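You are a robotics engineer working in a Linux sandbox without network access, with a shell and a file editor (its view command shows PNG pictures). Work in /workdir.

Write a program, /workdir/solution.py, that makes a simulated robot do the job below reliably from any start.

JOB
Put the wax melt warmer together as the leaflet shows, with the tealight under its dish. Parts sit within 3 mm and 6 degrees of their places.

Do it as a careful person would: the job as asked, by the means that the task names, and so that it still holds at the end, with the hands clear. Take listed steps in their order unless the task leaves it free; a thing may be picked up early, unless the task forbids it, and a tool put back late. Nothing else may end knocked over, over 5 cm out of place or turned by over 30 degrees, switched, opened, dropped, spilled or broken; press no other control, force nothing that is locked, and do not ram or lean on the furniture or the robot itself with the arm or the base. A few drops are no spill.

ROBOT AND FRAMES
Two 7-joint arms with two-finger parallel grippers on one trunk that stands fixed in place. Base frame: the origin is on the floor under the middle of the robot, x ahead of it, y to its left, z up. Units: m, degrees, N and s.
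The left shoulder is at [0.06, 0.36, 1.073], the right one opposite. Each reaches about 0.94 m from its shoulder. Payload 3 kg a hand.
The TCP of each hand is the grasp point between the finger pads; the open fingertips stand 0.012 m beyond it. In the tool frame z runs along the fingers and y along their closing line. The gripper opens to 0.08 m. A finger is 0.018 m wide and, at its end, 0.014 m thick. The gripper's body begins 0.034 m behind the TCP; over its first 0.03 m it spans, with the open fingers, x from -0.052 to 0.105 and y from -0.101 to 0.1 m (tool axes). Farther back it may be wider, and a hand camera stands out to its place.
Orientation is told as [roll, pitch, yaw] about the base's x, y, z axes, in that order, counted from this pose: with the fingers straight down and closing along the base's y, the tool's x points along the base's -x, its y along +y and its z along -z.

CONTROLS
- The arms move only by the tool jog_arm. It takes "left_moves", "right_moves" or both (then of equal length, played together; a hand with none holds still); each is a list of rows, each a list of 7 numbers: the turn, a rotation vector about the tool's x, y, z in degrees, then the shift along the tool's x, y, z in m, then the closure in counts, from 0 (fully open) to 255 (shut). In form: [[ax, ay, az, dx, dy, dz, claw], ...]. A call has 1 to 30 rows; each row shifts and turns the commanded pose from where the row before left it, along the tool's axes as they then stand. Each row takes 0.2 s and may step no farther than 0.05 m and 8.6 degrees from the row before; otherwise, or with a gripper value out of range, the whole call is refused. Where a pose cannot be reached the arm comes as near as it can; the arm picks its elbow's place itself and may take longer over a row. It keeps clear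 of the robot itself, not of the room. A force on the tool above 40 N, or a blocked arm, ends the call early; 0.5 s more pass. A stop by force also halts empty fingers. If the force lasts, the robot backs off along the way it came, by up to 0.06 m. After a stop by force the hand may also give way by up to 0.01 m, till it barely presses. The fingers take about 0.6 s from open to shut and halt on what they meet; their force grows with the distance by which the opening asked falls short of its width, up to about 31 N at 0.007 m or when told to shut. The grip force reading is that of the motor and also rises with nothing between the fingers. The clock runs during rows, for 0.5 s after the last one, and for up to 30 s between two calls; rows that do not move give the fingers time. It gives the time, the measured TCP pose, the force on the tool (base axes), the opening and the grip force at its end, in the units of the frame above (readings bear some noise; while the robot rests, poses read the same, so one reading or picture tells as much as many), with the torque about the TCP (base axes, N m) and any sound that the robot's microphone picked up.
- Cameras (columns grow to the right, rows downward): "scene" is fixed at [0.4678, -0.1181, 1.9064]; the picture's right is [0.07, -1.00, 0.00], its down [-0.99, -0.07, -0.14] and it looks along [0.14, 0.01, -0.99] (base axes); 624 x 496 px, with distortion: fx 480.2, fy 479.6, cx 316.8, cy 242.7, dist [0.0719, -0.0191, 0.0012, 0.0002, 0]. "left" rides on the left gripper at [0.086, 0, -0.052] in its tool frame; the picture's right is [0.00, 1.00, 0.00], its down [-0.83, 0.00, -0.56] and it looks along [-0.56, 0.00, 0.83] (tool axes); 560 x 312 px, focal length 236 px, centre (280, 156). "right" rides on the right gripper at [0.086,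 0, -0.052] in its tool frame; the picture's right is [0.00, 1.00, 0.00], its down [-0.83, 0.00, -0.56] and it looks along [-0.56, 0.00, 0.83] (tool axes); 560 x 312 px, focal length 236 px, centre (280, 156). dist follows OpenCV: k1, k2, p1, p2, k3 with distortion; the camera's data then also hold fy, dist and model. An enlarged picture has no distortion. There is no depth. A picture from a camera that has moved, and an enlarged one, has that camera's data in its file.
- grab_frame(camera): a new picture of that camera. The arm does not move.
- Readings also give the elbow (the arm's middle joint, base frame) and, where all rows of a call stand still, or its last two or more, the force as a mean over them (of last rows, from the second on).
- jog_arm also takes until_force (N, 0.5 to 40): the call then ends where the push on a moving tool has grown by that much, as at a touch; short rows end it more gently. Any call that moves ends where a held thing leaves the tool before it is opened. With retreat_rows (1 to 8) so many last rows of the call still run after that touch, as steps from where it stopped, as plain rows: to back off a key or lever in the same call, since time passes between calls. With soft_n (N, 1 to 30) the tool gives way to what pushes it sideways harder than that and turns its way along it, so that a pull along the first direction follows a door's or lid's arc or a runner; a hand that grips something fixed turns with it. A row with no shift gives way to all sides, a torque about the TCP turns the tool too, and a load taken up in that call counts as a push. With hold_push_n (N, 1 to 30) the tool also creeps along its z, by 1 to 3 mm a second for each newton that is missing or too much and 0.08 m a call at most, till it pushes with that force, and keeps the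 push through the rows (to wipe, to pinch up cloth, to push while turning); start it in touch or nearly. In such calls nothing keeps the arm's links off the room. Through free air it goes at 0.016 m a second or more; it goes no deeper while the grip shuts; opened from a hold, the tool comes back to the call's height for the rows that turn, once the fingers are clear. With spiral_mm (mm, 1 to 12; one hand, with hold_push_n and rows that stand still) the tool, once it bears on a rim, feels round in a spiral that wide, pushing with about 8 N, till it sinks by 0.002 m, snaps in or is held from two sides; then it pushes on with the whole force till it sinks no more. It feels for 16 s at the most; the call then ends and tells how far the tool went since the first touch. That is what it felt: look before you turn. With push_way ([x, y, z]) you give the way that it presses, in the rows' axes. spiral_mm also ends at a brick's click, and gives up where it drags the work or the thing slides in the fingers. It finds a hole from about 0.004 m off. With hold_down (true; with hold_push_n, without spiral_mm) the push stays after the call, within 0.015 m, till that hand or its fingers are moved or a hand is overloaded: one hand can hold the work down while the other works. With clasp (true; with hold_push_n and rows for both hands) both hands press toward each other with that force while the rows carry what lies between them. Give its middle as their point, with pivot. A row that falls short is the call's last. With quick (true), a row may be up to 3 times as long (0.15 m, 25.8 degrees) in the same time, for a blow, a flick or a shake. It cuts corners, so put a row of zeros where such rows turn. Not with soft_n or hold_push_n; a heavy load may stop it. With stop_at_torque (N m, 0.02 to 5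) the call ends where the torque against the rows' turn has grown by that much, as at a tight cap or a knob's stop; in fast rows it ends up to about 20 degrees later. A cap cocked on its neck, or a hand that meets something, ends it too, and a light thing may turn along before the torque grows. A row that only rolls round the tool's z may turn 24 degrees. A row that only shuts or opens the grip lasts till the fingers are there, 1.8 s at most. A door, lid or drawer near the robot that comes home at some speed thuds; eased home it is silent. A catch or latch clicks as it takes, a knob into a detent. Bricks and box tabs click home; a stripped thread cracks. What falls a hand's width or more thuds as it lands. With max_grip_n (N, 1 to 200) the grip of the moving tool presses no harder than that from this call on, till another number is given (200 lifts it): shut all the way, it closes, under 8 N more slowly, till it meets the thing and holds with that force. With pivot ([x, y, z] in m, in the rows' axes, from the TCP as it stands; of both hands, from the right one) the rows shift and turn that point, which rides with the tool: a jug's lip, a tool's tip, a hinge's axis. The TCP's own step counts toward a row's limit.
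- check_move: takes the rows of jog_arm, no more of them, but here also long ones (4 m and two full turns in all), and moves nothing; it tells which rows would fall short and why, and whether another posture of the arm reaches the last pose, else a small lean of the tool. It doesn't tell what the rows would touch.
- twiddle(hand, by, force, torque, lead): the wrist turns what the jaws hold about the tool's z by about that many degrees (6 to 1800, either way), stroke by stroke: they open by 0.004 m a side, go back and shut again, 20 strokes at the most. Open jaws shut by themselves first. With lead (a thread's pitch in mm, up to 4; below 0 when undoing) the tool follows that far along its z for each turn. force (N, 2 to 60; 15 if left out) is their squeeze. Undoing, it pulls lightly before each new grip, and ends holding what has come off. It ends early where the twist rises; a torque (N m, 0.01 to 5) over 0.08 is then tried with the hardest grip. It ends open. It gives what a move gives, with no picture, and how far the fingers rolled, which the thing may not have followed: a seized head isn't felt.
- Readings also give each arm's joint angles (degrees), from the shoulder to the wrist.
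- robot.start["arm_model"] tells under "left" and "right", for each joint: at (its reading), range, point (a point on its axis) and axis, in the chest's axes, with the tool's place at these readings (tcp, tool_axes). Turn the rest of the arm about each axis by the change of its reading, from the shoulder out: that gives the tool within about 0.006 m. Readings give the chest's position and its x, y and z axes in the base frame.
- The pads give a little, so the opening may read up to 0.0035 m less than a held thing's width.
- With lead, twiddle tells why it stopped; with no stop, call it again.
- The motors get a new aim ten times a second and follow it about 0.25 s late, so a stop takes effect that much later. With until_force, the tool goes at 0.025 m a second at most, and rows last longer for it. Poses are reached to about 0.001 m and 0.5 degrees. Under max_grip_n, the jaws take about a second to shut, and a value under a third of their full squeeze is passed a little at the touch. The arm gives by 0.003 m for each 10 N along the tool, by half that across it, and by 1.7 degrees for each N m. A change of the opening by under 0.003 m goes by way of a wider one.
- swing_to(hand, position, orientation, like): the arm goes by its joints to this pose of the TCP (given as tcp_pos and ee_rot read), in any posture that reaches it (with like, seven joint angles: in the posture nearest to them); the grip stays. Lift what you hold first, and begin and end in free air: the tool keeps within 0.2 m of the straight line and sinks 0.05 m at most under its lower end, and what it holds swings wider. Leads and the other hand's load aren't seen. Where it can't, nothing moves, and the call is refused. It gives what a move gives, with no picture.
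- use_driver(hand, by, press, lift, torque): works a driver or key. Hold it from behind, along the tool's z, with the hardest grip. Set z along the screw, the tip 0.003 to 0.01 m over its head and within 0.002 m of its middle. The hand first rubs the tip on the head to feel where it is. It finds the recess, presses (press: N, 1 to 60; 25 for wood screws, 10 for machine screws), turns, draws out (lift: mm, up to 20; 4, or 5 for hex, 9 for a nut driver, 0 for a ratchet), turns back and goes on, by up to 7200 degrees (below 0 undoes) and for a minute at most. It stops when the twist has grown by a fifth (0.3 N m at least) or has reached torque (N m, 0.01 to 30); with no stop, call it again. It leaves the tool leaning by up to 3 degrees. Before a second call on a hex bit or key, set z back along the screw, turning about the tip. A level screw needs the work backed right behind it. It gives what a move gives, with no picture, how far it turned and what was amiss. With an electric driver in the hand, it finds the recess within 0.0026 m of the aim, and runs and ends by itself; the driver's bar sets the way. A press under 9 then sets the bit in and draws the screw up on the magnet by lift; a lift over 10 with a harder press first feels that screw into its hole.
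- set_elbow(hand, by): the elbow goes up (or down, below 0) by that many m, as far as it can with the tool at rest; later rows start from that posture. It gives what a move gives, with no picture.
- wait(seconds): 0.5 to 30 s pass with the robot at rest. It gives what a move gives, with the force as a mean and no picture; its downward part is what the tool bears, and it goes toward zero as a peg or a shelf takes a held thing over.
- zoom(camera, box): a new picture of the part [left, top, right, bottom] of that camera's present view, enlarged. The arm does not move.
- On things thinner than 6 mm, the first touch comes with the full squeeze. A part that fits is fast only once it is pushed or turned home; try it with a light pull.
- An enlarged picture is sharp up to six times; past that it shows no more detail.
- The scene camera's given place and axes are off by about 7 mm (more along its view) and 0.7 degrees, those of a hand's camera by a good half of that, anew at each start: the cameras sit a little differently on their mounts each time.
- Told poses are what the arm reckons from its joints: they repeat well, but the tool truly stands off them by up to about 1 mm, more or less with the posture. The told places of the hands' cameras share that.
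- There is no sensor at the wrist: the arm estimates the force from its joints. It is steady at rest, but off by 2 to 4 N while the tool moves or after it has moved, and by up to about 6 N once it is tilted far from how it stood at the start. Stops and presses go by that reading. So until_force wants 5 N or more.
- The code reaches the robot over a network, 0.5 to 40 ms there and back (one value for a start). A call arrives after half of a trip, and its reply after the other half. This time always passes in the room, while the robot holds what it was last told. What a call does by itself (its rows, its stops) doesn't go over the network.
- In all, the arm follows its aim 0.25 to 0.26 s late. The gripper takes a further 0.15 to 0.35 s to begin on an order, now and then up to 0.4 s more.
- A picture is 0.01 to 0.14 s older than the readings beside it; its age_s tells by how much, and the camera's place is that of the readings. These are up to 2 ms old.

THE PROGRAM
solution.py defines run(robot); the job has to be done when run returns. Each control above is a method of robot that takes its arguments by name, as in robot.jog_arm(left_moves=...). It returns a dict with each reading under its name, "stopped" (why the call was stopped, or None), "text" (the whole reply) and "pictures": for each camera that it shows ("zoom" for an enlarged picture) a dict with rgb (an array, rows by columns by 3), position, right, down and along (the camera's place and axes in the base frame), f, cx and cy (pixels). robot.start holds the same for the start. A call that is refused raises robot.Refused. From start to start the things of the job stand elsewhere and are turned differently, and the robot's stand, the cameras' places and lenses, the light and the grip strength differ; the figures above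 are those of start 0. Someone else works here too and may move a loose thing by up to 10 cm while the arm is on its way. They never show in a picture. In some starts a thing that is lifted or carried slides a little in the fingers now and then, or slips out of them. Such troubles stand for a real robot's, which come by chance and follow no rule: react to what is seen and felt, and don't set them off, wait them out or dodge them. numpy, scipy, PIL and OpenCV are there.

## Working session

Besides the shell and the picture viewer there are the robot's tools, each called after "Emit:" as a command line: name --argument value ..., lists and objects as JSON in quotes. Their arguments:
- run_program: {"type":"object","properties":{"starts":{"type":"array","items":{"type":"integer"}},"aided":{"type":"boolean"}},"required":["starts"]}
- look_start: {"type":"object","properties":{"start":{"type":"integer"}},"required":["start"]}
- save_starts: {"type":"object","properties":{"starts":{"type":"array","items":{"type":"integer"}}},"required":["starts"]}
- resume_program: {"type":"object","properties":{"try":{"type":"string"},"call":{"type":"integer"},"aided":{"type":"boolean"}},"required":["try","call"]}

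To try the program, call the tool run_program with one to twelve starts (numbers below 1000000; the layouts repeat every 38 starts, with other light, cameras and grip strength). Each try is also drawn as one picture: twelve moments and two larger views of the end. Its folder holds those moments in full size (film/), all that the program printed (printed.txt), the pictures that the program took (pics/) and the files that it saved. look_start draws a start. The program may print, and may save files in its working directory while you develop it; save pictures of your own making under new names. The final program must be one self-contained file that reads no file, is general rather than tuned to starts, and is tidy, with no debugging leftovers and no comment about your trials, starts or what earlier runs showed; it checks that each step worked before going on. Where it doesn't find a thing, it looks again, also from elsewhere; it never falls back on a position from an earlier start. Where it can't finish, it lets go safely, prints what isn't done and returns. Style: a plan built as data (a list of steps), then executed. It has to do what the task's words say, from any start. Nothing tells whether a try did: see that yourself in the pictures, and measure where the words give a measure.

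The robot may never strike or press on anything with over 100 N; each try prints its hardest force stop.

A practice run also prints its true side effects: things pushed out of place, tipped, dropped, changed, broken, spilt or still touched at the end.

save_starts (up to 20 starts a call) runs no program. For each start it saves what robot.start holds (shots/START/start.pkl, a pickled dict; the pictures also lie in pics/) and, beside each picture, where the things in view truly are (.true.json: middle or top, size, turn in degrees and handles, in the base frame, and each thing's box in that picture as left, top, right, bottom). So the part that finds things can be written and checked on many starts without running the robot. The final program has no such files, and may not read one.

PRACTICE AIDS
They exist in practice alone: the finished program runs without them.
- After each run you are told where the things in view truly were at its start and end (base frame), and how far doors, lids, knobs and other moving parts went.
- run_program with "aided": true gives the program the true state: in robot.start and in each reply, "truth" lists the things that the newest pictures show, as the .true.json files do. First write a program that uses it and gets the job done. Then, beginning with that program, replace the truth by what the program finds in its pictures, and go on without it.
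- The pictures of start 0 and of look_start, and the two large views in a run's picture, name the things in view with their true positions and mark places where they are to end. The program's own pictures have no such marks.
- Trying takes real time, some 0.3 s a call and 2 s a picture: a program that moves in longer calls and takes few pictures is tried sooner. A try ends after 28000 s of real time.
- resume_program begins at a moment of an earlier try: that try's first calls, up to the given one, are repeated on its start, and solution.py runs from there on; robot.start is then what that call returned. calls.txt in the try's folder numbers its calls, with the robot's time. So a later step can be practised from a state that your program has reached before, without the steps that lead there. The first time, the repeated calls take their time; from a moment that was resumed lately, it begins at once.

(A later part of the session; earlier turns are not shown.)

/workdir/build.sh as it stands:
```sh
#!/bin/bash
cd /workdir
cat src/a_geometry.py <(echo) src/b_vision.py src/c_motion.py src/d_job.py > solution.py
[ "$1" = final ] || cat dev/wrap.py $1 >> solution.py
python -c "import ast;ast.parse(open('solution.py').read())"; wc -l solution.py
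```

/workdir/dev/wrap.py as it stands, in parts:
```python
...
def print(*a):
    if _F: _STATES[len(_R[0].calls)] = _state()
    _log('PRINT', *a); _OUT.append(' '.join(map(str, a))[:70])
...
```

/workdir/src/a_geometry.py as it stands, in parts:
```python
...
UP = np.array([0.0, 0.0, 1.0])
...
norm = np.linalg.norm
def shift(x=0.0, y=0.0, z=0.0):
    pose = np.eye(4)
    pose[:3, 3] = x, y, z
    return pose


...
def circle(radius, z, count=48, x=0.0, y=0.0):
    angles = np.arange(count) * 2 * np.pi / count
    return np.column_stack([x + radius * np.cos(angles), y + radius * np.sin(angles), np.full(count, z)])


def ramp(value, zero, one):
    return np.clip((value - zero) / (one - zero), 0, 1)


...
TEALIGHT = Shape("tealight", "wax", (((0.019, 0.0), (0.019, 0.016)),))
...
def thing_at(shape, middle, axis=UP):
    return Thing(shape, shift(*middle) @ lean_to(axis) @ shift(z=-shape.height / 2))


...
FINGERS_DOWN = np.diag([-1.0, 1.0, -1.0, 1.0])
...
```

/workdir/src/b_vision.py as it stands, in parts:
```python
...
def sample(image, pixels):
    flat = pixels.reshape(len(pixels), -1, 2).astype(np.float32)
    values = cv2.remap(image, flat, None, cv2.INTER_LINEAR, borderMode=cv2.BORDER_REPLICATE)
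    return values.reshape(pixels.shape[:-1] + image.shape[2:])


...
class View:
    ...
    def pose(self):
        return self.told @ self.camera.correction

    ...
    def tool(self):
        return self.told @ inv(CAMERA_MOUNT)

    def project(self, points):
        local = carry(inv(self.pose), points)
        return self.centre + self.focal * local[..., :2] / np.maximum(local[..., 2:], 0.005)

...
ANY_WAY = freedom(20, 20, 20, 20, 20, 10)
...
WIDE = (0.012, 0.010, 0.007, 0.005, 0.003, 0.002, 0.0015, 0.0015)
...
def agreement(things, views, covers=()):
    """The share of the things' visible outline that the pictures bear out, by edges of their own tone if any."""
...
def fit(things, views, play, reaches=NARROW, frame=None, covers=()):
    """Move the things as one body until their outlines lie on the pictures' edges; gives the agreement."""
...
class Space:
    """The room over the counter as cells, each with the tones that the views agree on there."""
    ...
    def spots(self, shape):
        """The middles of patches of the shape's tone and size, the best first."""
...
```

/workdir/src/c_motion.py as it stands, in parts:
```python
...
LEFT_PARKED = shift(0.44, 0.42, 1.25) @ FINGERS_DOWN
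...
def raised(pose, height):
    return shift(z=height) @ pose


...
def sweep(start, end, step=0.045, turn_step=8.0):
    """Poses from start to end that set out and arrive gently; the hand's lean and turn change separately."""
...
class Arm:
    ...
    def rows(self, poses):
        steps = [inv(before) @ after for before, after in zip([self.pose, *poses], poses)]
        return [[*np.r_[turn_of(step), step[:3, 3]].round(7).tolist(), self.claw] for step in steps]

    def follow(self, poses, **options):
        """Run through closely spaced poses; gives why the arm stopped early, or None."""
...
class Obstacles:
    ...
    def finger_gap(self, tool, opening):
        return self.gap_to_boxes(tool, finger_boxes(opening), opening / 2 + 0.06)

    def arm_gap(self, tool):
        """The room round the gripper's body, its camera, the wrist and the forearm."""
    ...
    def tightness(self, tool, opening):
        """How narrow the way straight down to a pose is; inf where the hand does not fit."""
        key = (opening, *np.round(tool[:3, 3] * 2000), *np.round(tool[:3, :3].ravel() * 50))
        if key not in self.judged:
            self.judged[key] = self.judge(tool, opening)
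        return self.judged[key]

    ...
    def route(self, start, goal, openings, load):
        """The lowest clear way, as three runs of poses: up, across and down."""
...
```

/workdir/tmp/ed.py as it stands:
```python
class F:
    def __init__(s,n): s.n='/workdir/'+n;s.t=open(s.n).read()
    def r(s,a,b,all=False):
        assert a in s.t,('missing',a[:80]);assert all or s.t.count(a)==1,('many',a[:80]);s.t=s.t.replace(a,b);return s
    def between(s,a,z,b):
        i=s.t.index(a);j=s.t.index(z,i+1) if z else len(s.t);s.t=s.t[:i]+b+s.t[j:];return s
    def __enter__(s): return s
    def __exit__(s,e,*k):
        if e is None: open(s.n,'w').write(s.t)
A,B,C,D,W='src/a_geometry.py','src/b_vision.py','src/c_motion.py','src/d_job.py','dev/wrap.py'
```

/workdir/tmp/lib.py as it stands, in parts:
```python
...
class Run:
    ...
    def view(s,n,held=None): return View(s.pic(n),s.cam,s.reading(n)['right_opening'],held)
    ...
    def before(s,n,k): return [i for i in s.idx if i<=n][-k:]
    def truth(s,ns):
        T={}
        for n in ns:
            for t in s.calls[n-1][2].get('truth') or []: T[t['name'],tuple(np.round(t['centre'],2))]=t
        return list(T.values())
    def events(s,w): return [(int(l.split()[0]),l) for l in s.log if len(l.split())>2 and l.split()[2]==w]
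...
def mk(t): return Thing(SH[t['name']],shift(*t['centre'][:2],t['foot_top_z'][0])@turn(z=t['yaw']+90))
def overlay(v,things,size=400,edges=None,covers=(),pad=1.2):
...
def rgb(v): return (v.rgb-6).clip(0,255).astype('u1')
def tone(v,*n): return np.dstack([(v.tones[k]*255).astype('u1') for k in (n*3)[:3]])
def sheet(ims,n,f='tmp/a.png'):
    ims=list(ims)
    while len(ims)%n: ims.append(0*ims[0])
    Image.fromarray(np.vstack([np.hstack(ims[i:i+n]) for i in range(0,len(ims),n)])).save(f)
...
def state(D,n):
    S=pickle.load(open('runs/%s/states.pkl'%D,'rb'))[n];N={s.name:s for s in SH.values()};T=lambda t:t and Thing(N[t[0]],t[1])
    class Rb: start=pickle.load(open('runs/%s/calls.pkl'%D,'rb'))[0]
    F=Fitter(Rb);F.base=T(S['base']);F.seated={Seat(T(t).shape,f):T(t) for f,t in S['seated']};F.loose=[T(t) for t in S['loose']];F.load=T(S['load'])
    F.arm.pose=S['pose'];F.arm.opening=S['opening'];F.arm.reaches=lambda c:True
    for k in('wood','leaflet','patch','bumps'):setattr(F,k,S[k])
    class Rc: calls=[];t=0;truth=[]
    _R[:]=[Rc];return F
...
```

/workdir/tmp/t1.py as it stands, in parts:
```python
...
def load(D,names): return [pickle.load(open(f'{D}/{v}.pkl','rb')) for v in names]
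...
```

View /workdir/tmp/a.png

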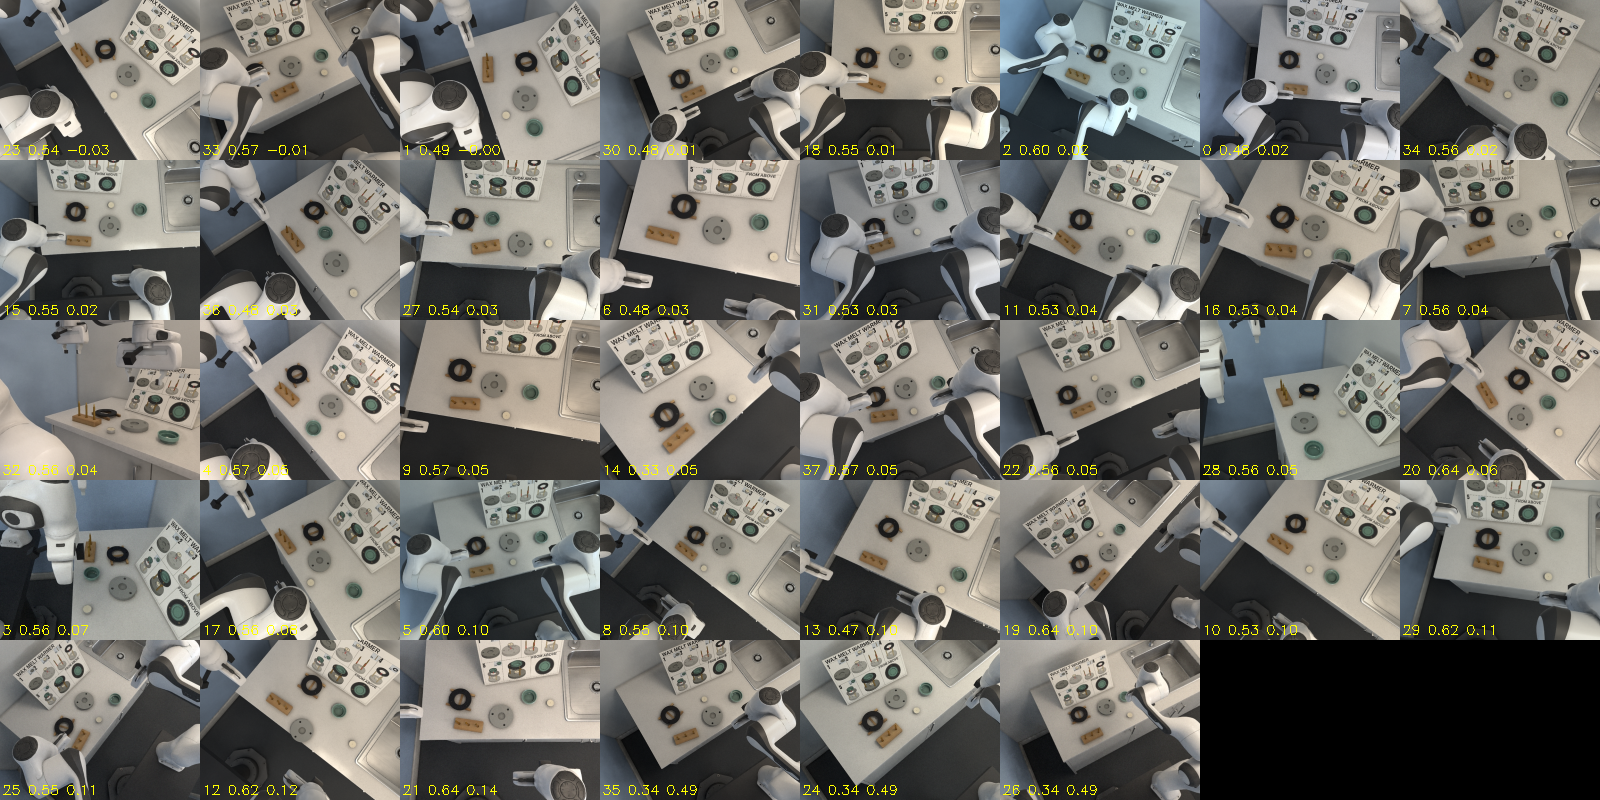

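```bash
cd /workdir && cat > tmp/x.py <<'EOF'
from lib import *
def rect(p,z,k=250):
    X,Y=np.meshgrid(np.arange(1.35,-.1,-1/k),np.arange(.8,-.2,-1/k),indexing='ij');Q=np.stack([X,Y,0*X+z],-1)-p['position']
    L=Q@np.column_stack([p['right'],p['down'],p['along']]);u=L[...,:2]/L[...,2:];d=p.get('dist',[0]*5);r2=(u**2).sum(-1,keepdims=True)
    u=u*(1+d[0]*r2+d[1]*r2*r2);px=(u*p['f']+[p['cx'],p['cy']]).astype('f4');px[r2[...,0]>1.5]=-9
    im=cv2.remap(np.asarray(p['rgb']),px,None,1)
    for y in(.6,.5,.4,.3,.2,.1): im[::6,int((.8-y)*k)]=(255,0,0) if y==.5 else (255,255,0)
    return im
ims=[[],[]]
for i in(23,33,1,0,11,21):
    p=pickle.load(open(f'shots/{i}/start.pkl','rb'))['pictures']['scene']
    ims[0].append(rect(p,0));ims[1].append(rect(p,.91))
sheet(ims[0]+ims[1],6)
EOF
python tmp/x.py
```

```text
(no output)
```

View /workdir/tmp/a.png

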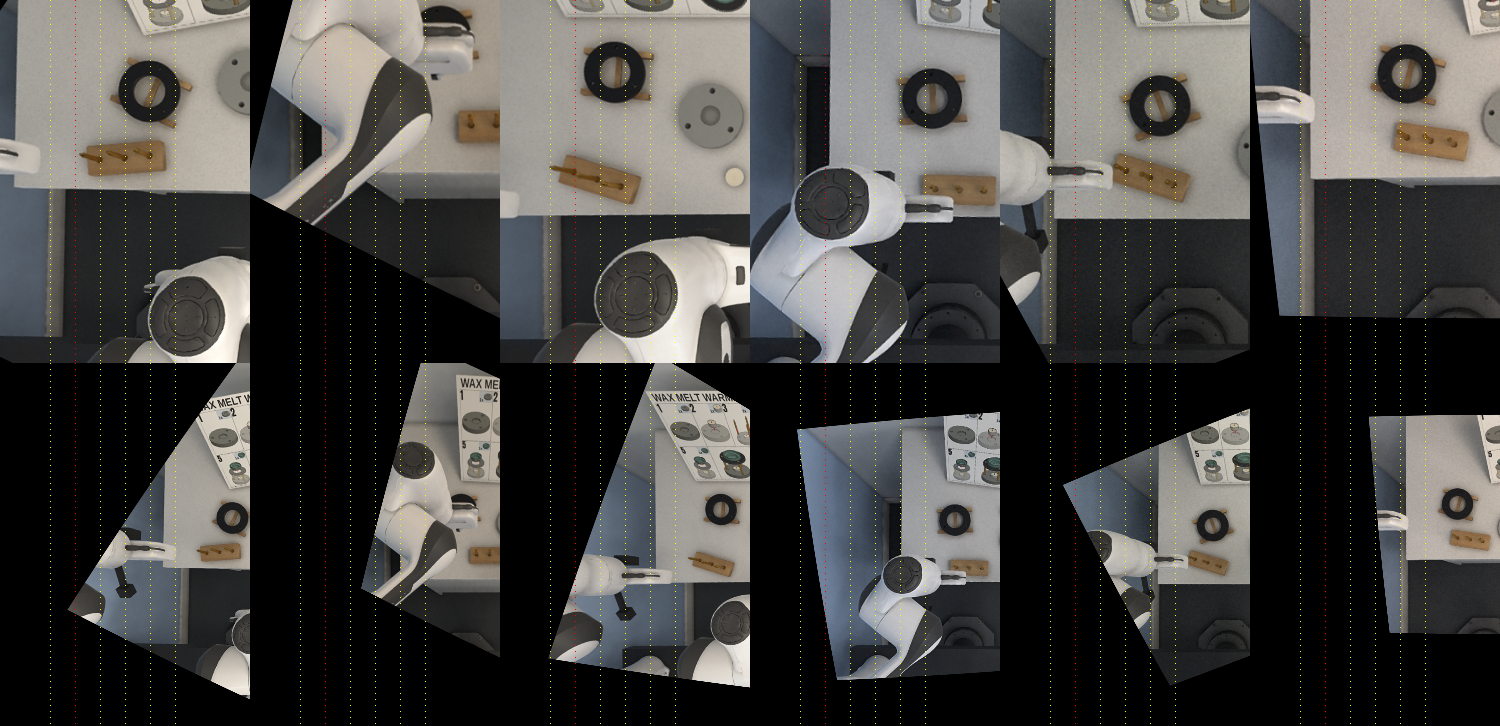

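```bash
cd /workdir && cat > tmp/e.py <<'EOF'
from ed import *
with F(C) as f:
    f.r("LEFT_PARKED = shift(0.44, 0.42, 1.25) @ FINGERS_DOWN\n","LEFT_PARKED = shift(0.63, 0.33, 1.28) @ FINGERS_DOWN    # ahead of its shoulder, which keeps the elbow off the wall\n")
with F(D) as f:
    f.r("    left.follow(sweep(left.pose, LEFT_PARKED, 0.03))\n","    if left.pose[1, 3] < LEFT_PARKED[1, 3]:\n        left.follow(sweep(left.pose, LEFT_PARKED, 0.03))\n")
EOF
python tmp/e.py && ./build.sh && tmp/lg 023_start145 "choose|lower|pick|MOVED|stopped" 170 | awk '$1>185 && $1<206'
```

```text
1630 solution.py
189 287.9 choose [702.5 -42.5 933.9] yaw52 tilt0 s0.631 -> [737.1 -252. 1011.6] yaw33 tilt0 s0.615 | 
198 300.1 lower [702.4 -43.6 934.5] yaw51 tilt1 s0.629 | 
200 302.2 pick ring@[665 -14 929] t0.5/0 e[0.5 0.3 0.6] y0.4 off[0.1 -0.3 -0. ] open 0.0297 | r0.81
203 307.5 TRUTH MOVED ring rest [0.665, -0.014, 0.917] -91.0 -> [0.661, -0.011, 0.917] -92.0 0
```

Emit:
run_program --starts '[175,163,166,147,148,149,150,151,152,153,154,155]' --aided true

```text
start 175: the program ran to its end; ended at 415 s after 271 calls; force stops 0; side effects: none; picture: runs/024_start175/film.png
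truly, at the start (base frame, m): warmer base middle [0.748, -0.336, 0.921], turned -170.0 degrees; white tealight middle [0.611, -0.388, 0.921], turned -158.0 degrees; brass leg middle [0.584, -0.037, 0.964], turned -84.0 degrees; brass leg middle [0.589, -0.087, 0.964], turned -84.0 degrees; brass leg middle [0.594, -0.136, 0.964], turned -84.0 degrees; carrier ring middle [0.725, -0.132, 0.928], turned -113.0 degrees; melt dish middle [0.748, -0.519, 0.926], turned -122.0 degrees; leg rack middle [0.589, -0.087, 0.923], turned -84.0 degrees; ring rest middle [0.725, -0.132, 0.917], turned -113.0 degrees
truly, at the end (base frame, m): warmer base middle [0.748, -0.336, 0.921], turned -170.0 degrees; white tealight middle [0.749, -0.336, 0.937], turned -173.0 degrees; brass leg middle [0.701, -0.319, 0.966], turned -106.0 degrees; brass leg middle [0.786, -0.303, 0.966], turned -136.0 degrees; brass leg middle [0.757, -0.385, 0.966], turned -139.0 degrees; carrier ring middle [0.748, -0.336, 1.006], turned -170.0 degrees; melt dish middle [0.748, -0.336, 1.01], turned -114.0 degrees; leg rack middle [0.589, -0.087, 0.923], turned -84.0 degrees
truly, parts that move: sink unit cupboard door turns from 0 (shut) to 94 (open) degrees: 0 at the start, 0 to 0 on the way, 0 at the end
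ok

start 163: the program ran to its end; ended at 424 s after 274 calls; force stops 0; side effects: none; picture: runs/024_start163/film.png
truly, at the start (base frame, m): warmer base middle [0.613, -0.295, 0.921], turned -15.0 degrees; white tealight middle [0.745, -0.363, 0.921], turned -150.0 degrees; brass leg middle [0.574, -0.005, 0.964], turned -107.0 degrees; brass leg middle [0.56, -0.053, 0.964], turned -107.0 degrees; brass leg middle [0.545, -0.1, 0.964], turned -107.0 degrees; carrier ring middle [0.707, -0.071, 0.928], turned -70.0 degrees; melt dish middle [0.765, -0.484, 0.926], turned 173.0 degrees; leg rack middle [0.56, -0.053, 0.923], turned -107.0 degrees; ring rest middle [0.707, -0.071, 0.917], turned -70.0 degrees
truly, at the end (base frame, m): warmer base middle [0.613, -0.295, 0.921], turned -15.0 degrees; white tealight middle [0.613, -0.295, 0.937], turned -155.0 degrees; brass leg middle [0.626, -0.247, 0.966], turned -156.0 degrees; brass leg middle [0.565, -0.308, 0.966], turned -144.0 degrees; brass leg middle [0.649, -0.33, 0.966], turned -145.0 degrees; carrier ring middle [0.613, -0.295, 1.006], turned -135.0 degrees; melt dish middle [0.613, -0.295, 1.01], turned -176.0 degrees; leg rack middle [0.56, -0.053, 0.923], turned -107.0 degrees
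ok

start 166: the program ran to its end; ended at 400 s after 267 calls; force stops 0; side effects: none; picture: runs/024_start166/film.png
truly, at the start (base frame, m): warmer base middle [0.7, -0.292, 0.921], turned 166.0 degrees; white tealight middle [0.559, -0.364, 0.921], turned -139.0 degrees; brass leg middle [0.586, 0.011, 0.964], turned -90.0 degrees; brass leg middle [0.586, -0.039, 0.964], turned -90.0 degrees; brass leg middle [0.585, -0.089, 0.964], turned -90.0 degrees; carrier ring middle [0.71, -0.064, 0.928], turned -96.0 degrees; melt dish middle [0.536, -0.245, 0.926], turned -84.0 degrees; leg rack middle [0.586, -0.039, 0.923], turned -90.0 degrees; ring rest middle [0.71, -0.064, 0.917], turned -96.0 degrees
truly, at the end (base frame, m): warmer base middle [0.7, -0.292, 0.921], turned 166.0 degrees; white tealight middle [0.701, -0.292, 0.937], turned -136.0 degrees; brass leg middle [0.664, -0.256, 0.966], turned -143.0 degrees; brass leg middle [0.748, -0.278, 0.966], turned -145.0 degrees; brass leg middle [0.688, -0.34, 0.966], turned -137.0 degrees; carrier ring middle [0.7, -0.292, 1.006], turned -75.0 degrees; melt dish middle [0.7, -0.291, 1.01], turned -79.0 degrees; leg rack middle [0.586, -0.039, 0.923], turned -90.0 degrees
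truly, parts that move: sink unit cupboard door turns from 0 (shut) to 94 (open) degrees: 0 at the start, 0 to 0 on the way, 0 at the end
ok

start 147: the program ran to its end; ended at 485 s after 319 calls; force stops 0; side effects: none; picture: runs/024_start147/film.png
truly, at the start (base frame, m): warmer base middle [0.695, -0.253, 0.921], turned 177.0 degrees; white tealight middle [0.573, -0.413, 0.921], turned -176.0 degrees; brass leg middle [0.567, -0.106, 0.964], turned -89.0 degrees; brass leg middle [0.567, -0.156, 0.964], turned -89.0 degrees; brass leg middle [0.568, -0.206, 0.964], turned -89.0 degrees; carrier ring middle [0.746, -0.045, 0.928], turned -81.0 degrees; melt dish middle [0.675, -0.449, 0.926], turned 90.0 degrees; leg rack middle [0.567, -0.156, 0.923], turned -89.0 degrees; ring rest middle [0.746, -0.045, 0.917], turned -81.0 degrees
truly, at the end (base frame, m): warmer base middle [0.695, -0.253, 0.921], turned 177.0 degrees; white tealight middle [0.695, -0.253, 0.937], turned -168.0 degrees; brass leg middle [0.653, -0.226, 0.966], turned -118.0 degrees; brass leg middle [0.74, -0.23, 0.966], turned -134.0 degrees; brass leg middle [0.693, -0.303, 0.966], turned -137.0 degrees; carrier ring middle [0.695, -0.253, 1.006], turned -63.0 degrees; melt dish middle [0.695, -0.253, 1.01], turned 120.0 degrees; leg rack middle [0.567, -0.156, 0.923], turned -89.0 degrees
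tealight is no longer where it was

start 148: the program ran to its end; ended at 403 s after 268 calls; force stops 0; side effects: none; picture: runs/024_start148/film.png
truly, at the start (base frame, m): warmer base middle [0.756, -0.278, 0.921], turned -153.0 degrees; white tealight middle [0.624, -0.243, 0.921], turned 83.0 degrees; brass leg middle [0.59, -0.026, 0.964], turned -81.0 degrees; brass leg middle [0.599, -0.075, 0.964], turned -81.0 degrees; brass leg middle [0.607, -0.124, 0.964], turned -81.0 degrees; carrier ring middle [0.737, -0.008, 0.928], turned -80.0 degrees; melt dish middle [0.753, -0.48, 0.926], turned -116.0 degrees; leg rack middle [0.599, -0.075, 0.923], turned -81.0 degrees; ring rest middle [0.737, -0.008, 0.917], turned -80.0 degrees
truly, at the end (base frame, m): warmer base middle [0.756, -0.278, 0.921], turned -153.0 degrees; white tealight middle [0.755, -0.278, 0.937], turned 60.0 degrees; brass leg middle [0.706, -0.275, 0.966], turned -99.0 degrees; brass leg middle [0.783, -0.236, 0.966], turned -111.0 degrees; brass leg middle [0.779, -0.322, 0.966], turned -142.0 degrees; carrier ring middle [0.756, -0.278, 1.006], turned -153.0 degrees; melt dish middle [0.755, -0.277, 1.01], turned -99.0 degrees; leg rack middle [0.599, -0.075, 0.923], turned -81.0 degrees
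truly, parts that move: sink unit cupboard door turns from 0 (shut) to 94 (open) degrees: 0 at the start, 0 to 0 on the way, 0 at the end
ok

start 149: the program ran to its end; ended at 504 s after 333 calls; force stops 0; side effects: none; picture: runs/024_start149/film.png
truly, at the start (base frame, m): warmer base middle [0.582, -0.24, 0.921], turned 174.0 degrees; white tealight middle [0.707, -0.256, 0.921], turned 14.0 degrees; brass leg middle [0.573, 0.022, 0.964], turned -102.0 degrees; brass leg middle [0.562, -0.027, 0.964], turned -102.0 degrees; brass leg middle [0.552, -0.076, 0.964], turned -102.0 degrees; carrier ring middle [0.733, -0.015, 0.928], turned -72.0 degrees; melt dish middle [0.609, -0.442, 0.926], turned -125.0 degrees; leg rack middle [0.562, -0.027, 0.923], turned -102.0 degrees; ring rest middle [0.733, -0.015, 0.917], turned -72.0 degrees
truly, at the end (base frame, m): warmer base middle [0.582, -0.24, 0.921], turned 174.0 degrees; white tealight middle [0.582, -0.24, 0.937], turned 15.0 degrees; brass leg middle [0.542, -0.211, 0.966], turned -146.0 degrees; brass leg middle [0.628, -0.22, 0.966], turned -129.0 degrees; brass leg middle [0.577, -0.29, 0.966], turned -122.0 degrees; carrier ring middle [0.582, -0.24, 1.006], turned -66.0 degrees; melt dish middle [0.583, -0.24, 1.01], turned -88.0 degrees; leg rack middle [0.562, -0.027, 0.923], turned -102.0 degrees
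truly, parts that move: sink unit cupboard door turns from 0 (shut) to 94 (open) degrees: 0 at the start, 0 to 0 on the way, 0 at the end
Setback: stopped in row 10 (right hand): the held thing left the tool; | brass leg has slipped out of the fingers

start 150: the program ran to its end; ended at 425 s after 278 calls; force stops 0; side effects: none; picture: runs/024_start150/film.png
truly, at the start (base frame, m): warmer base middle [0.675, -0.357, 0.921], turned 175.0 degrees; white tealight middle [0.64, -0.518, 0.921], turned 36.0 degrees; brass leg middle [0.58, -0.056, 0.964], turned -92.0 degrees; brass leg middle [0.578, -0.106, 0.964], turned -92.0 degrees; brass leg middle [0.577, -0.156, 0.964], turned -92.0 degrees; carrier ring middle [0.792, -0.039, 0.928], turned -81.0 degrees; melt dish middle [0.744, -0.192, 0.926], turned -80.0 degrees; leg rack middle [0.578, -0.106, 0.923], turned -92.0 degrees; ring rest middle [0.792, -0.039, 0.917], turned -81.0 degrees
truly, at the end (base frame, m): warmer base middle [0.675, -0.357, 0.921], turned 175.0 degrees; white tealight middle [0.675, -0.357, 0.937], turned 37.0 degrees; brass leg middle [0.634, -0.328, 0.966], turned -122.0 degrees; brass leg middle [0.72, -0.335, 0.966], turned -135.0 degrees; brass leg middle [0.671, -0.407, 0.966], turned -135.0 degrees; carrier ring middle [0.675, -0.357, 1.006], turned 175.0 degrees; melt dish middle [0.675, -0.356, 1.01], turned -92.0 degrees; leg rack middle [0.578, -0.106, 0.923], turned -92.0 degrees
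ok

start 151: the program ran to its end; ended at 476 s after 313 calls; force stops 0; side effects: none; picture: runs/024_start151/film.png
truly, at the start (base frame, m): warmer base middle [0.681, -0.235, 0.921], turned 89.0 degrees; white tealight middle [0.532, -0.224, 0.921], turned -142.0 degrees; brass leg middle [0.579, -0.009, 0.964], turned -103.0 degrees; brass leg middle [0.567, -0.058, 0.964], turned -103.0 degrees; brass leg middle [0.556, -0.107, 0.964], turned -103.0 degrees; carrier ring middle [0.693, -0.046, 0.928], turned -91.0 degrees; melt dish middle [0.639, -0.423, 0.926], turned -160.0 degrees; leg rack middle [0.567, -0.058, 0.923], turned -103.0 degrees; ring rest middle [0.693, -0.046, 0.917], turned -91.0 degrees
truly, at the end (base frame, m): warmer base middle [0.681, -0.235, 0.921], turned 89.0 degrees; white tealight middle [0.681, -0.235, 0.937], turned -160.0 degrees; brass leg middle [0.706, -0.192, 0.966], turned -107.0 degrees; brass leg middle [0.631, -0.234, 0.966], turned -126.0 degrees; brass leg middle [0.705, -0.278, 0.966], turned -121.0 degrees; carrier ring middle [0.681, -0.235, 1.006], turned -151.0 degrees; melt dish middle [0.681, -0.235, 1.01], turned -149.0 degrees; leg rack middle [0.567, -0.058, 0.923], turned -103.0 degrees
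truly, parts that move: sink unit cupboard door turns from 0 (shut) to 94 (open) degrees: 0 at the start, 0 to 0 on the way, 0 at the end
melt dish is no longer where it was

start 152: the program ran to its end; ended at 396 s after 263 calls; force stops 0; side effects: none; picture: runs/024_start152/film.png
truly, at the start (base frame, m): warmer base middle [0.644, -0.267, 0.921], turned 93.0 degrees; white tealight middle [0.76, -0.221, 0.921], turned 165.0 degrees; brass leg middle [0.534, -0.026, 0.964], turned -92.0 degrees; brass leg middle [0.532, -0.076, 0.964], turned -92.0 degrees; brass leg middle [0.531, -0.126, 0.964], turned -92.0 degrees; carrier ring middle [0.721, -0.018, 0.928], turned -87.0 degrees; melt dish middle [0.581, -0.438, 0.926], turned -38.0 degrees; leg rack middle [0.532, -0.076, 0.923], turned -92.0 degrees; ring rest middle [0.721, -0.018, 0.917], turned -87.0 degrees
truly, at the end (base frame, m): warmer base middle [0.644, -0.267, 0.921], turned 93.0 degrees; white tealight middle [0.644, -0.267, 0.937], turned 158.0 degrees; brass leg middle [0.667, -0.222, 0.966], turned -87.0 degrees; brass leg middle [0.594, -0.27, 0.966], turned -134.0 degrees; brass leg middle [0.672, -0.309, 0.966], turned -135.0 degrees; carrier ring middle [0.644, -0.267, 1.006], turned -147.0 degrees; melt dish middle [0.644, -0.267, 1.01], turned -24.0 degrees; leg rack middle [0.532, -0.076, 0.923], turned -92.0 degrees
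ok

start 153: the program ran to its end; ended at 488 s after 311 calls; force stops 0; side effects: none; picture: runs/024_start153/film.png
truly, at the start (base frame, m): warmer base middle [0.677, -0.272, 0.921], turned -95.0 degrees; white tealight middle [0.552, -0.319, 0.921], turned -167.0 degrees; brass leg middle [0.564, 0.005, 0.964], turned -108.0 degrees; brass leg middle [0.549, -0.043, 0.964], turned -108.0 degrees; brass leg middle [0.534, -0.091, 0.964], turned -108.0 degrees; carrier ring middle [0.767, -0.077, 0.928], turned -95.0 degrees; melt dish middle [0.657, -0.424, 0.926], turned -180.0 degrees; leg rack middle [0.549, -0.043, 0.923], turned -108.0 degrees; ring rest middle [0.767, -0.077, 0.917], turned -95.0 degrees
truly, at the end (base frame, m): warmer base middle [0.677, -0.272, 0.921], turned -95.0 degrees; white tealight middle [0.677, -0.272, 0.937], turned -153.0 degrees; brass leg middle [0.656, -0.227, 0.966], turned -115.0 degrees; brass leg middle [0.727, -0.276, 0.966], turned -132.0 degrees; brass leg middle [0.648, -0.313, 0.966], turned -124.0 degrees; carrier ring middle [0.677, -0.272, 1.006], turned -95.0 degrees; melt dish middle [0.677, -0.273, 1.01], turned -159.0 degrees; leg rack middle [0.549, -0.043, 0.923], turned -108.0 degrees
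tealight is not where it was seen

start 154: the program ran to its end; ended at 478 s after 314 calls; force stops 0; side effects: none; picture: runs/024_start154/film.png
truly, at the start (base frame, m): warmer base middle [0.68, -0.277, 0.921], turned -82.0 degrees; white tealight middle [0.75, -0.398, 0.921], turned -58.0 degrees; brass leg middle [0.542, 0.025, 0.964], turned -88.0 degrees; brass leg middle [0.544, -0.025, 0.964], turned -88.0 degrees; brass leg middle [0.545, -0.075, 0.964], turned -88.0 degrees; carrier ring middle [0.745, -0.08, 0.928], turned -86.0 degrees; melt dish middle [0.6, -0.433, 0.926], turned 53.0 degrees; leg rack middle [0.544, -0.025, 0.923], turned -88.0 degrees; ring rest middle [0.745, -0.08, 0.917], turned -86.0 degrees
truly, at the end (base frame, m): warmer base middle [0.68, -0.277, 0.921], turned -82.0 degrees; white tealight middle [0.679, -0.278, 0.937], turned -58.0 degrees; brass leg middle [0.649, -0.238, 0.966], turned -83.0 degrees; brass leg middle [0.73, -0.271, 0.966], turned -140.0 degrees; brass leg middle [0.661, -0.323, 0.966], turned -137.0 degrees; carrier ring middle [0.68, -0.278, 1.006], turned -82.0 degrees; melt dish middle [0.68, -0.277, 1.01], turned 63.0 degrees; leg rack middle [0.544, -0.025, 0.923], turned -88.0 degrees
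melt dish is no longer where it was

start 155: the program ran to its end; ended at 442 s after 275 calls; force stops 0; side effects: none; picture: runs/024_start155/film.png
truly, at the start (base frame, m): warmer base middle [0.715, -0.283, 0.921], turned 99.0 degrees; white tealight middle [0.546, -0.385, 0.921], turned 50.0 degrees; brass leg middle [0.575, 0.034, 0.964], turned -97.0 degrees; brass leg middle [0.569, -0.015, 0.964], turned -97.0 degrees; brass leg middle [0.563, -0.065, 0.964], turned -97.0 degrees; carrier ring middle [0.723, -0.052, 0.928], turned -87.0 degrees; melt dish middle [0.573, -0.192, 0.926], turned 103.0 degrees; leg rack middle [0.569, -0.015, 0.923], turned -97.0 degrees; ring rest middle [0.723, -0.052, 0.917], turned -87.0 degrees
truly, at the end (base frame, m): warmer base middle [0.715, -0.283, 0.921], turned 98.0 degrees; white tealight middle [0.715, -0.282, 0.937], turned 62.0 degrees; brass leg middle [0.734, -0.236, 0.966], turned -98.0 degrees; brass leg middle [0.666, -0.29, 0.966], turned -136.0 degrees; brass leg middle [0.746, -0.322, 0.966], turned -133.0 degrees; carrier ring middle [0.715, -0.282, 1.006], turned -142.0 degrees; melt dish middle [0.716, -0.282, 1.01], turned 103.0 degrees; leg rack middle [0.569, -0.015, 0.923], turned -97.0 degrees
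truly, parts that move: sink unit cupboard door turns from 0 (shut) to 94 (open) degrees: 0 at the start, 0 to 0 on the way, 0 at the end
ok
```

```bash
cd /workdir && python tmp/sum.py 024; cat > tmp/x.py <<'EOF'
import pickle,glob
print([pickle.load(open(f,'rb'))[1][0][2]['left_elbow'][1] for f in sorted(glob.glob('runs/024*/calls.pkl'))])
EOF
python tmp/x.py
```

```text
024_start147 479.7 43 moved tealight; 43 tealight is no longer where it was
024_start148 396.6 
024_start149 498.4 90 leg has slipped; 219 leg lowers 19.1,5.2
024_start150 419.1 126 leg lowers 19.2,5.7
024_start151 470.5 240 moved dish; 240 dish is no longer where it was
024_start152 390.0 
024_start153 482.2 37 tealight is not where it was seen
024_start154 472.8 240 moved dish; 240 dish is no longer where it was
024_start155 436.1 
024_start163 418.0 
024_start166 394.5 
024_start175 409.3 
[0.351, 0.3532, 0.3519, 0.3519, 0.3528, 0.3532, 0.3529, 0.3501, 0.353, 0.353, 0.352, 0.352]
```

```bash
cd /workdir && cat > tmp/e.py <<'EOF'
from ed import *
with F(C) as f:
    f.between("    def tightness(self","    def route(",'''    def tightness(self, tool, hold):
        """How narrow the way straight down to a grip is; inf where the hand does not fit."""
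        key = (hold.width, *np.round(tool[:3, 3] * 2000), *np.round(tool[:3, :3].ravel() * 50))
        if key not in self.judged:
            self.judged[key] = self.judge(tool, hold)
        return self.judged[key]

    def judge(self, tool, hold):
        fingers, arm = self.finger_gap(tool, hold.width), np.inf
        for height in (0.0, 0.02, 0.05):
            fingers = min(fingers, self.finger_gap(raised(tool, height), hold.width + hold.room))
            if fingers < -0.0003:
                return np.inf
            arm = min(arm, self.arm_gap(raised(tool, height)))
            if arm < 0.006:
                return np.inf
        return 0.6 * ramp(fingers, 0.005, 0.0) + ramp(arm, 0.018, 0.006)

''')
    f.r("obstacles.tightness(tools[index], hold.width + hold.room)","obstacles.tightness(tools[index], hold)")
    f.r("obstacles.tightness(part.pose @ grasps[index], hold.width + hold.room)","obstacles.tightness(part.pose @ grasps[index], hold)")
EOF
python tmp/e.py && ./build.sh && tmp/lg 024_start153 "survey|examine|calibrate" 420 | head -5; for r in 149 150; do tmp/lg 024_start$r "measure_load|lower|put_in" 130 | grep -B2 -A2 " 19\.[0-9]\] |"; done; cat > tmp/x.py <<'EOF'
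from lib import *
r=Run('024_start153');F=state('024_start153',37);p=[p for p in F.loose if p.shape is TEALIGHT][0]
ns=r.before(37,2);sheet([overlay(r.view(n),[p],pad=2.2) for n in ns],2)
EOF
python tmp/x.py
```

```text
1630 solution.py
 25 51.3 calibrate [1.65 0.32 -6.80] [-0.144 0.079 -0.038] base@[677 -271 921] t0.0/0 e[0.1 0.7 0.2] y-0.3 | b0.87 b0.82 b0.84 b0.96 d0.88 r0.83 t0.62 l0.88 l0.86 l0.82
 31 62.7 survey base@[677 -271 921] t0.0/0 e[0.2 0.7 0. ] y-0.3; dish@[658 -424 927] t7.1/0 e[0.7 0.3 1.2]; ring@[768 -76 928] t0.6/0 e[0.9 1.4 -0.4] y-0.4; tealight@[553 -317 929] t165.6/0 e[1.4 1.6 8.2]; leg@[534 -90 962] t0.7/0 e[0.3 0.8 -2.3]; leg@[549 -42 962] t0.1/0 e[0.4 0.9 -2.2]; leg@[565 6 962] t0.6/0 e[0.9 0.8 -2. ] | t0.31 t0.17 t0.22 t0.41 t0.42 l0.81 l0.79 l0.81 l0.83 l0.78 l0.78 l0.81 l0.78 l0.79
 37 71.9 examine tealight@[552 -319 933] t36.4/0 e[0.2 0.2 12. ] | t0.26 t0.50 t0.29 t0.20 t0.36
 73 136.9 survey base@[677 -271 921] t0.0/0 e[0.2 0.6 -0.1] y-0.3; dish@[658 -424 927] t4.2/0 e[0.8 0.1 1. ]; ring@[767 -76 928] t0.4/0 e[0.4 1.1 -0. ] y0.5; tealight@[553 -318 920] t0.9/0 e[1. 0.6 -0.6]; leg@[564 5 962] t0.2/0 e[0.5 0.2 -2.2]; leg@[534 -90 963] t1.0/0 e[0.3 0.7 -0.9]; leg@[549 -42 960] t0.5/0 e[0.5 0.6 -4. ] | b0.35 b0.71 d0.86 r0.80 t0.77 l0.80 l0.85 l0.83 l0.79 l0.73 l0.76 l0.88 l0.82 l0.83
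 79 145.8 examine tealight@[552 -319 921] t1.0/0 e[0.4 0.2 0.2] | t0.93 t0.94 t0.93 t0.82 t1.00
222 333.3 measure_load leg@[573 22 1028] t0.2/0 e[-1.3 1.2 -0.5] slid [0. 0. 0.] TRUE slid [0.5 -1.4 -0. 0. ] | l0.95 l0.95 l0.98 
225 339.6 measure_load leg@[541 -211 1019] t0.2/0 e[-0.6 0.3 -0.4] slid [-0.1 -0.5 -0. ] TRUE slid [0. -0.3 -0. 0.2] | l1.00 l1.00
229 345.6 lower [541.1 -209.7 1002.7] yaw-6 tilt0 s0.439 foot [-24.9 43.2 19.1] | 
230 347.9 lower [541.3 -209.7 988.8] yaw-6 tilt0 s0.436 foot [-24.8 43.1 5.2] | 
233 351.9 put_in base@[582 -240 921] t0.0/0 e[0.1 0.5 0.1] y-0.1 | b0.90
129 193.9 measure_load leg@[579 -106 1028] t0.1/0 e[0.6 0.7 -0.1] slid [0. 0. 0.] TRUE slid [-0. -1.2 -0.2 0. ] | l1.00 l1.00 l1.0
132 200.7 measure_load leg@[721 -337 1020] t0.4/0 e[1.2 -0.7 0.1] slid [-0.1 -0.7 -0.1] TRUE slid [0.3 -1.1 -0.1 -1.2] | l1.00 l1.
136 206.9 lower [720.7 -335.5 1003. ] yaw-4 tilt0 s0.589 foot [50. -0.1 19.2] | 
137 209.2 lower [721.1 -335.9 989.5] yaw-4 tilt0 s0.586 foot [50.3 -0.4 5.7] | 
140 213.5 put_in base@[676 -357 922] t0.0/0 e[0.6 -0.1 0.5] y0.2 | b0.78
```

View /workdir/tmp/a.png

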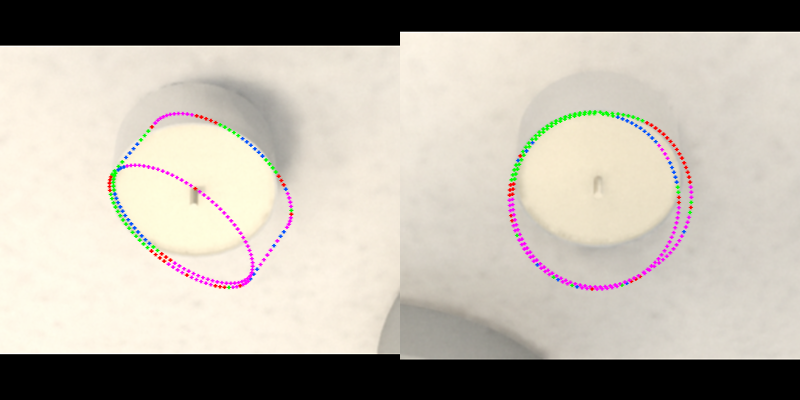

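```bash
cd /workdir && cat > tmp/tea.py <<'EOF'
from lib import *
from multiprocessing import Pool
def job(D):
    r=Run(D);ns=r.idx[:5];V=[r.view(m) for m in ns];T=r.truth(ns);t=[t for t in T if 'tea' in t['name']][0]
    S=Space(V);sp=list(islice(S.spots(TEALIGHT),30));d=[norm((s-t['centre'])[:2]) for s in sp];k=int(np.argmin(d))
    p=thing_at(TEALIGHT,sp[k]-UP*.008);s=fit([p],V,ANY_WAY,WIDE)
    w=S.tone('wax');c=(int(abs(S.ZS-.925).argmin()),int(abs(S.XS-t['centre'][0]).argmin()),int(abs(S.YS-t['centre'][1]).argmin()))
    ex=r.before(r.events('examine')[0][0],2);W=[r.view(m) for m in ex];q=mk(t);fit([q],W,ANY_WAY)
    return round(float(s),2),D[5:],k,len(sp),round(float(d[k])*1e3),round(float(w[c[0],c[1]-3:c[1]+4,c[2]-3:c[2]+4].mean()),2),[round(float(agreement([q],[v])),2) for v in W]
if __name__=='__main__':
    L={D.split('start')[1]:D for D in sorted(glob.glob('runs/01[89]_*')+glob.glob('runs/02*'))}
    with Pool(2) as pool: R=sorted(pool.map(job,L.values()))
    P(len(R),'median',R[len(R)//2][0]);[P(x) for i,x in enumerate(R) if i<6 or x[2]>3 or min(x[6])<.6 or x[5]<.7]
    ims=[]
    for x in R[:2]:
        r=Run(x[1]);V=[r.view(r.idx[i]) for i in(0,3,4)];ims+=[rgb(v) for v in V]+[tone(v,'wax') for v in V]
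    sheet([cv2.resize(i,(420,234)) for i in ims],3)
EOF
OMP_NUM_THREADS=1 python tmp/tea.py
```

```text
60 median 0.99
(0.43, '024_start153', 2, 4, 2, 0.41, [0.84, 0.99])
(0.87, '018_start106', 0, 3, 3, 0.96, [0.87, 1.0])
(0.88, '023_start130', 0, 4, 1, 0.98, [0.88, 0.98])
(0.91, '023_start144', 0, 4, 2, 1.0, [0.84, 0.99])
(0.92, '018_start101', 0, 4, 2, 1.0, [0.75, 1.0])
(0.94, '023_start146', 0, 4, 1, 1.0, [0.9, 1.0])
```

View /workdir/tmp/a.png

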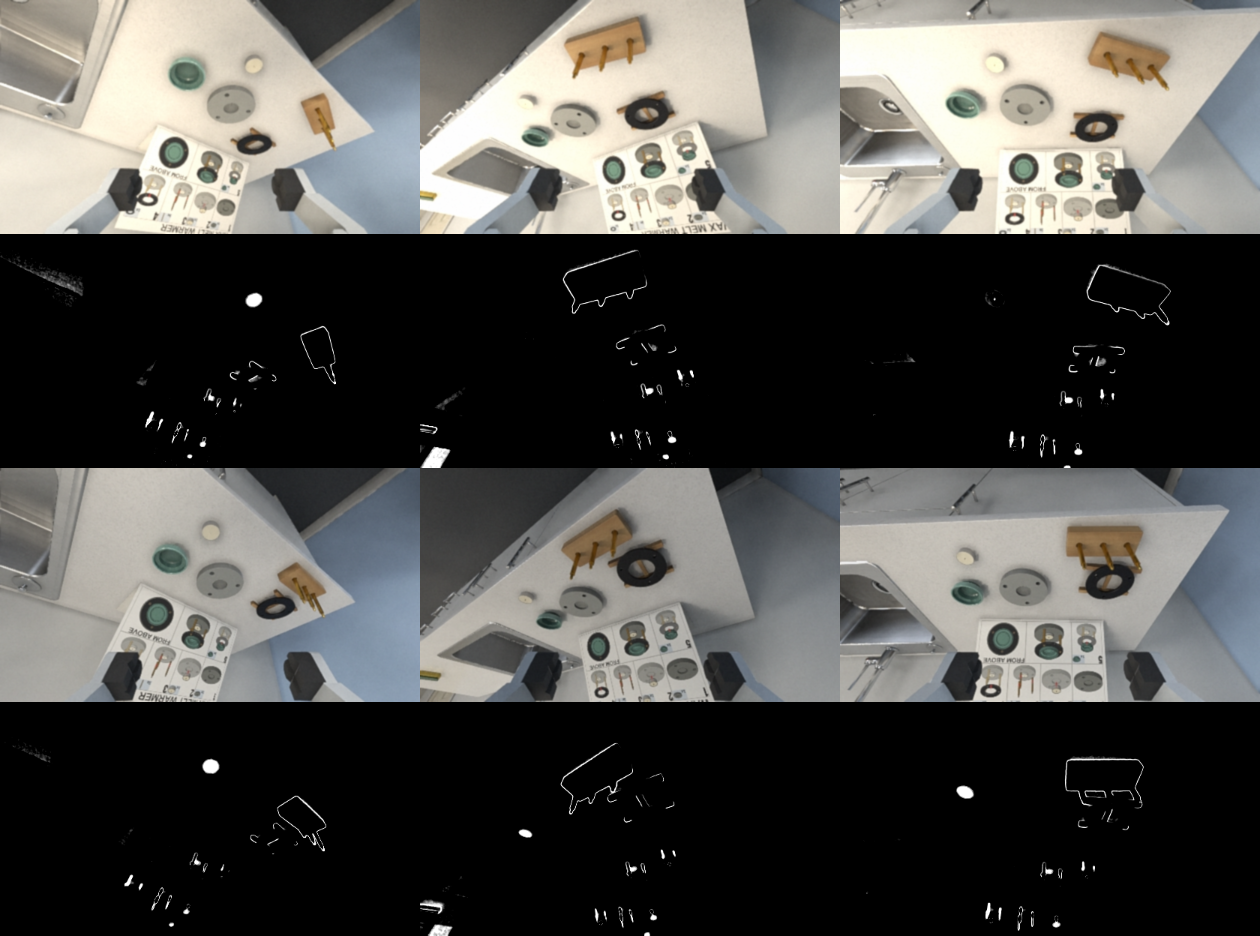

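```bash
cd /workdir && cat > tmp/x.py <<'EOF'
from lib import *
L={D.split('start')[1]:D for D in sorted(glob.glob('runs/01[89]_*')+glob.glob('runs/02*'))};rows=[]
for D in L.values():
    r=Run(D);ns=r.idx[:5];t=[t for t in r.truth(ns) if 'tea' in t['name']][0]
    for n in ns+r.before(r.events('examine')[0][0],2):
        v=r.view(n);c=np.r_[t['centre'][:2],0]
        w=np.median(sample(v.rgb,v.project(c+circle(.01,.925))),0);g=np.median(sample(v.rgb,v.project(c+circle(.04,.92))),0)
        f=lambda p:np.log(p[:2]/p[1:])-r.cam.cast
        rows.append((round(float(w[0]-6)),D[-3:],(w-6).round().astype(int).tolist(),(g-6).round().astype(int).tolist(),(f(w)*1e3).round().astype(int).tolist(),(f(g)*1e3).round().astype(int).tolist(),(r.cam.cast*1e3).round().astype(int).tolist()))
rows.sort(reverse=True)
for x in rows[:14]+rows[20::60]:P(x[1:])
EOF
python tmp/x.py
```

```text
('153', [255, 251, 209], [246, 233, 213], [-24, 97], [15, 6], [39, 81])
('126', [255, 246, 198], [239, 227, 202], [-12, 101], [3, 5], [47, 108])
('153', [254, 254, 225], [254, 254, 232], [-39, 38], [-35, 7], [39, 81])
('153', [254, 254, 225], [254, 250, 228], [-39, 37], [-24, 9], [39, 81])
('153', [254, 254, 216], [254, 242, 221], [-38, 76], [7, 5], [39, 81])
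('141', [254, 239, 204], [231, 223, 209], [31, 100], [8, 8], [25, 55])
('127', [254, 239, 199], [233, 223, 203], [18, 97], [3, 8], [41, 84])
('126', [252, 233, 187], [231, 218, 194], [32, 102], [9, 9], [47, 108])
('150', [250, 226, 191], [229, 213, 199], [36, 102], [7, 9], [63, 59])
('127', [249, 234, 196], [234, 223, 203], [21, 87], [5, 8], [41, 84])
('126', [249, 229, 185], [230, 218, 193], [36, 98], [8, 9], [47, 108])
('126', [249, 229, 185], [227, 215, 190], [36, 100], [9, 10], [47, 108])
('150', [248, 225, 190], [223, 207, 192], [35, 103], [12, 14], [63, 59])
('166', [245, 229, 194], [225, 216, 200], [33, 96], [6, 10], [33, 69])
('153', [240, 222, 185], [217, 205, 187], [38, 97], [17, 6], [39, 81])
('148', [216, 197, 162], [197, 185, 167], [34, 92], [6, 4], [55, 97])
('109', [207, 205, 183], [183, 184, 175], [18, 69], [3, 7], [-8, 42])
('138', [200, 193, 169], [184, 183, 175], [31, 95], [4, 6], [0, 37])
('rt2', [190, 175, 145], [173, 164, 149], [38, 97], [6, 11], [46, 80])
('140', [182, 167, 142], [166, 158, 147], [40, 102], [9, 10], [43, 57])
('118', [168, 159, 137], [155, 152, 145], [21, 86], [-6, -11], [27, 60])
```

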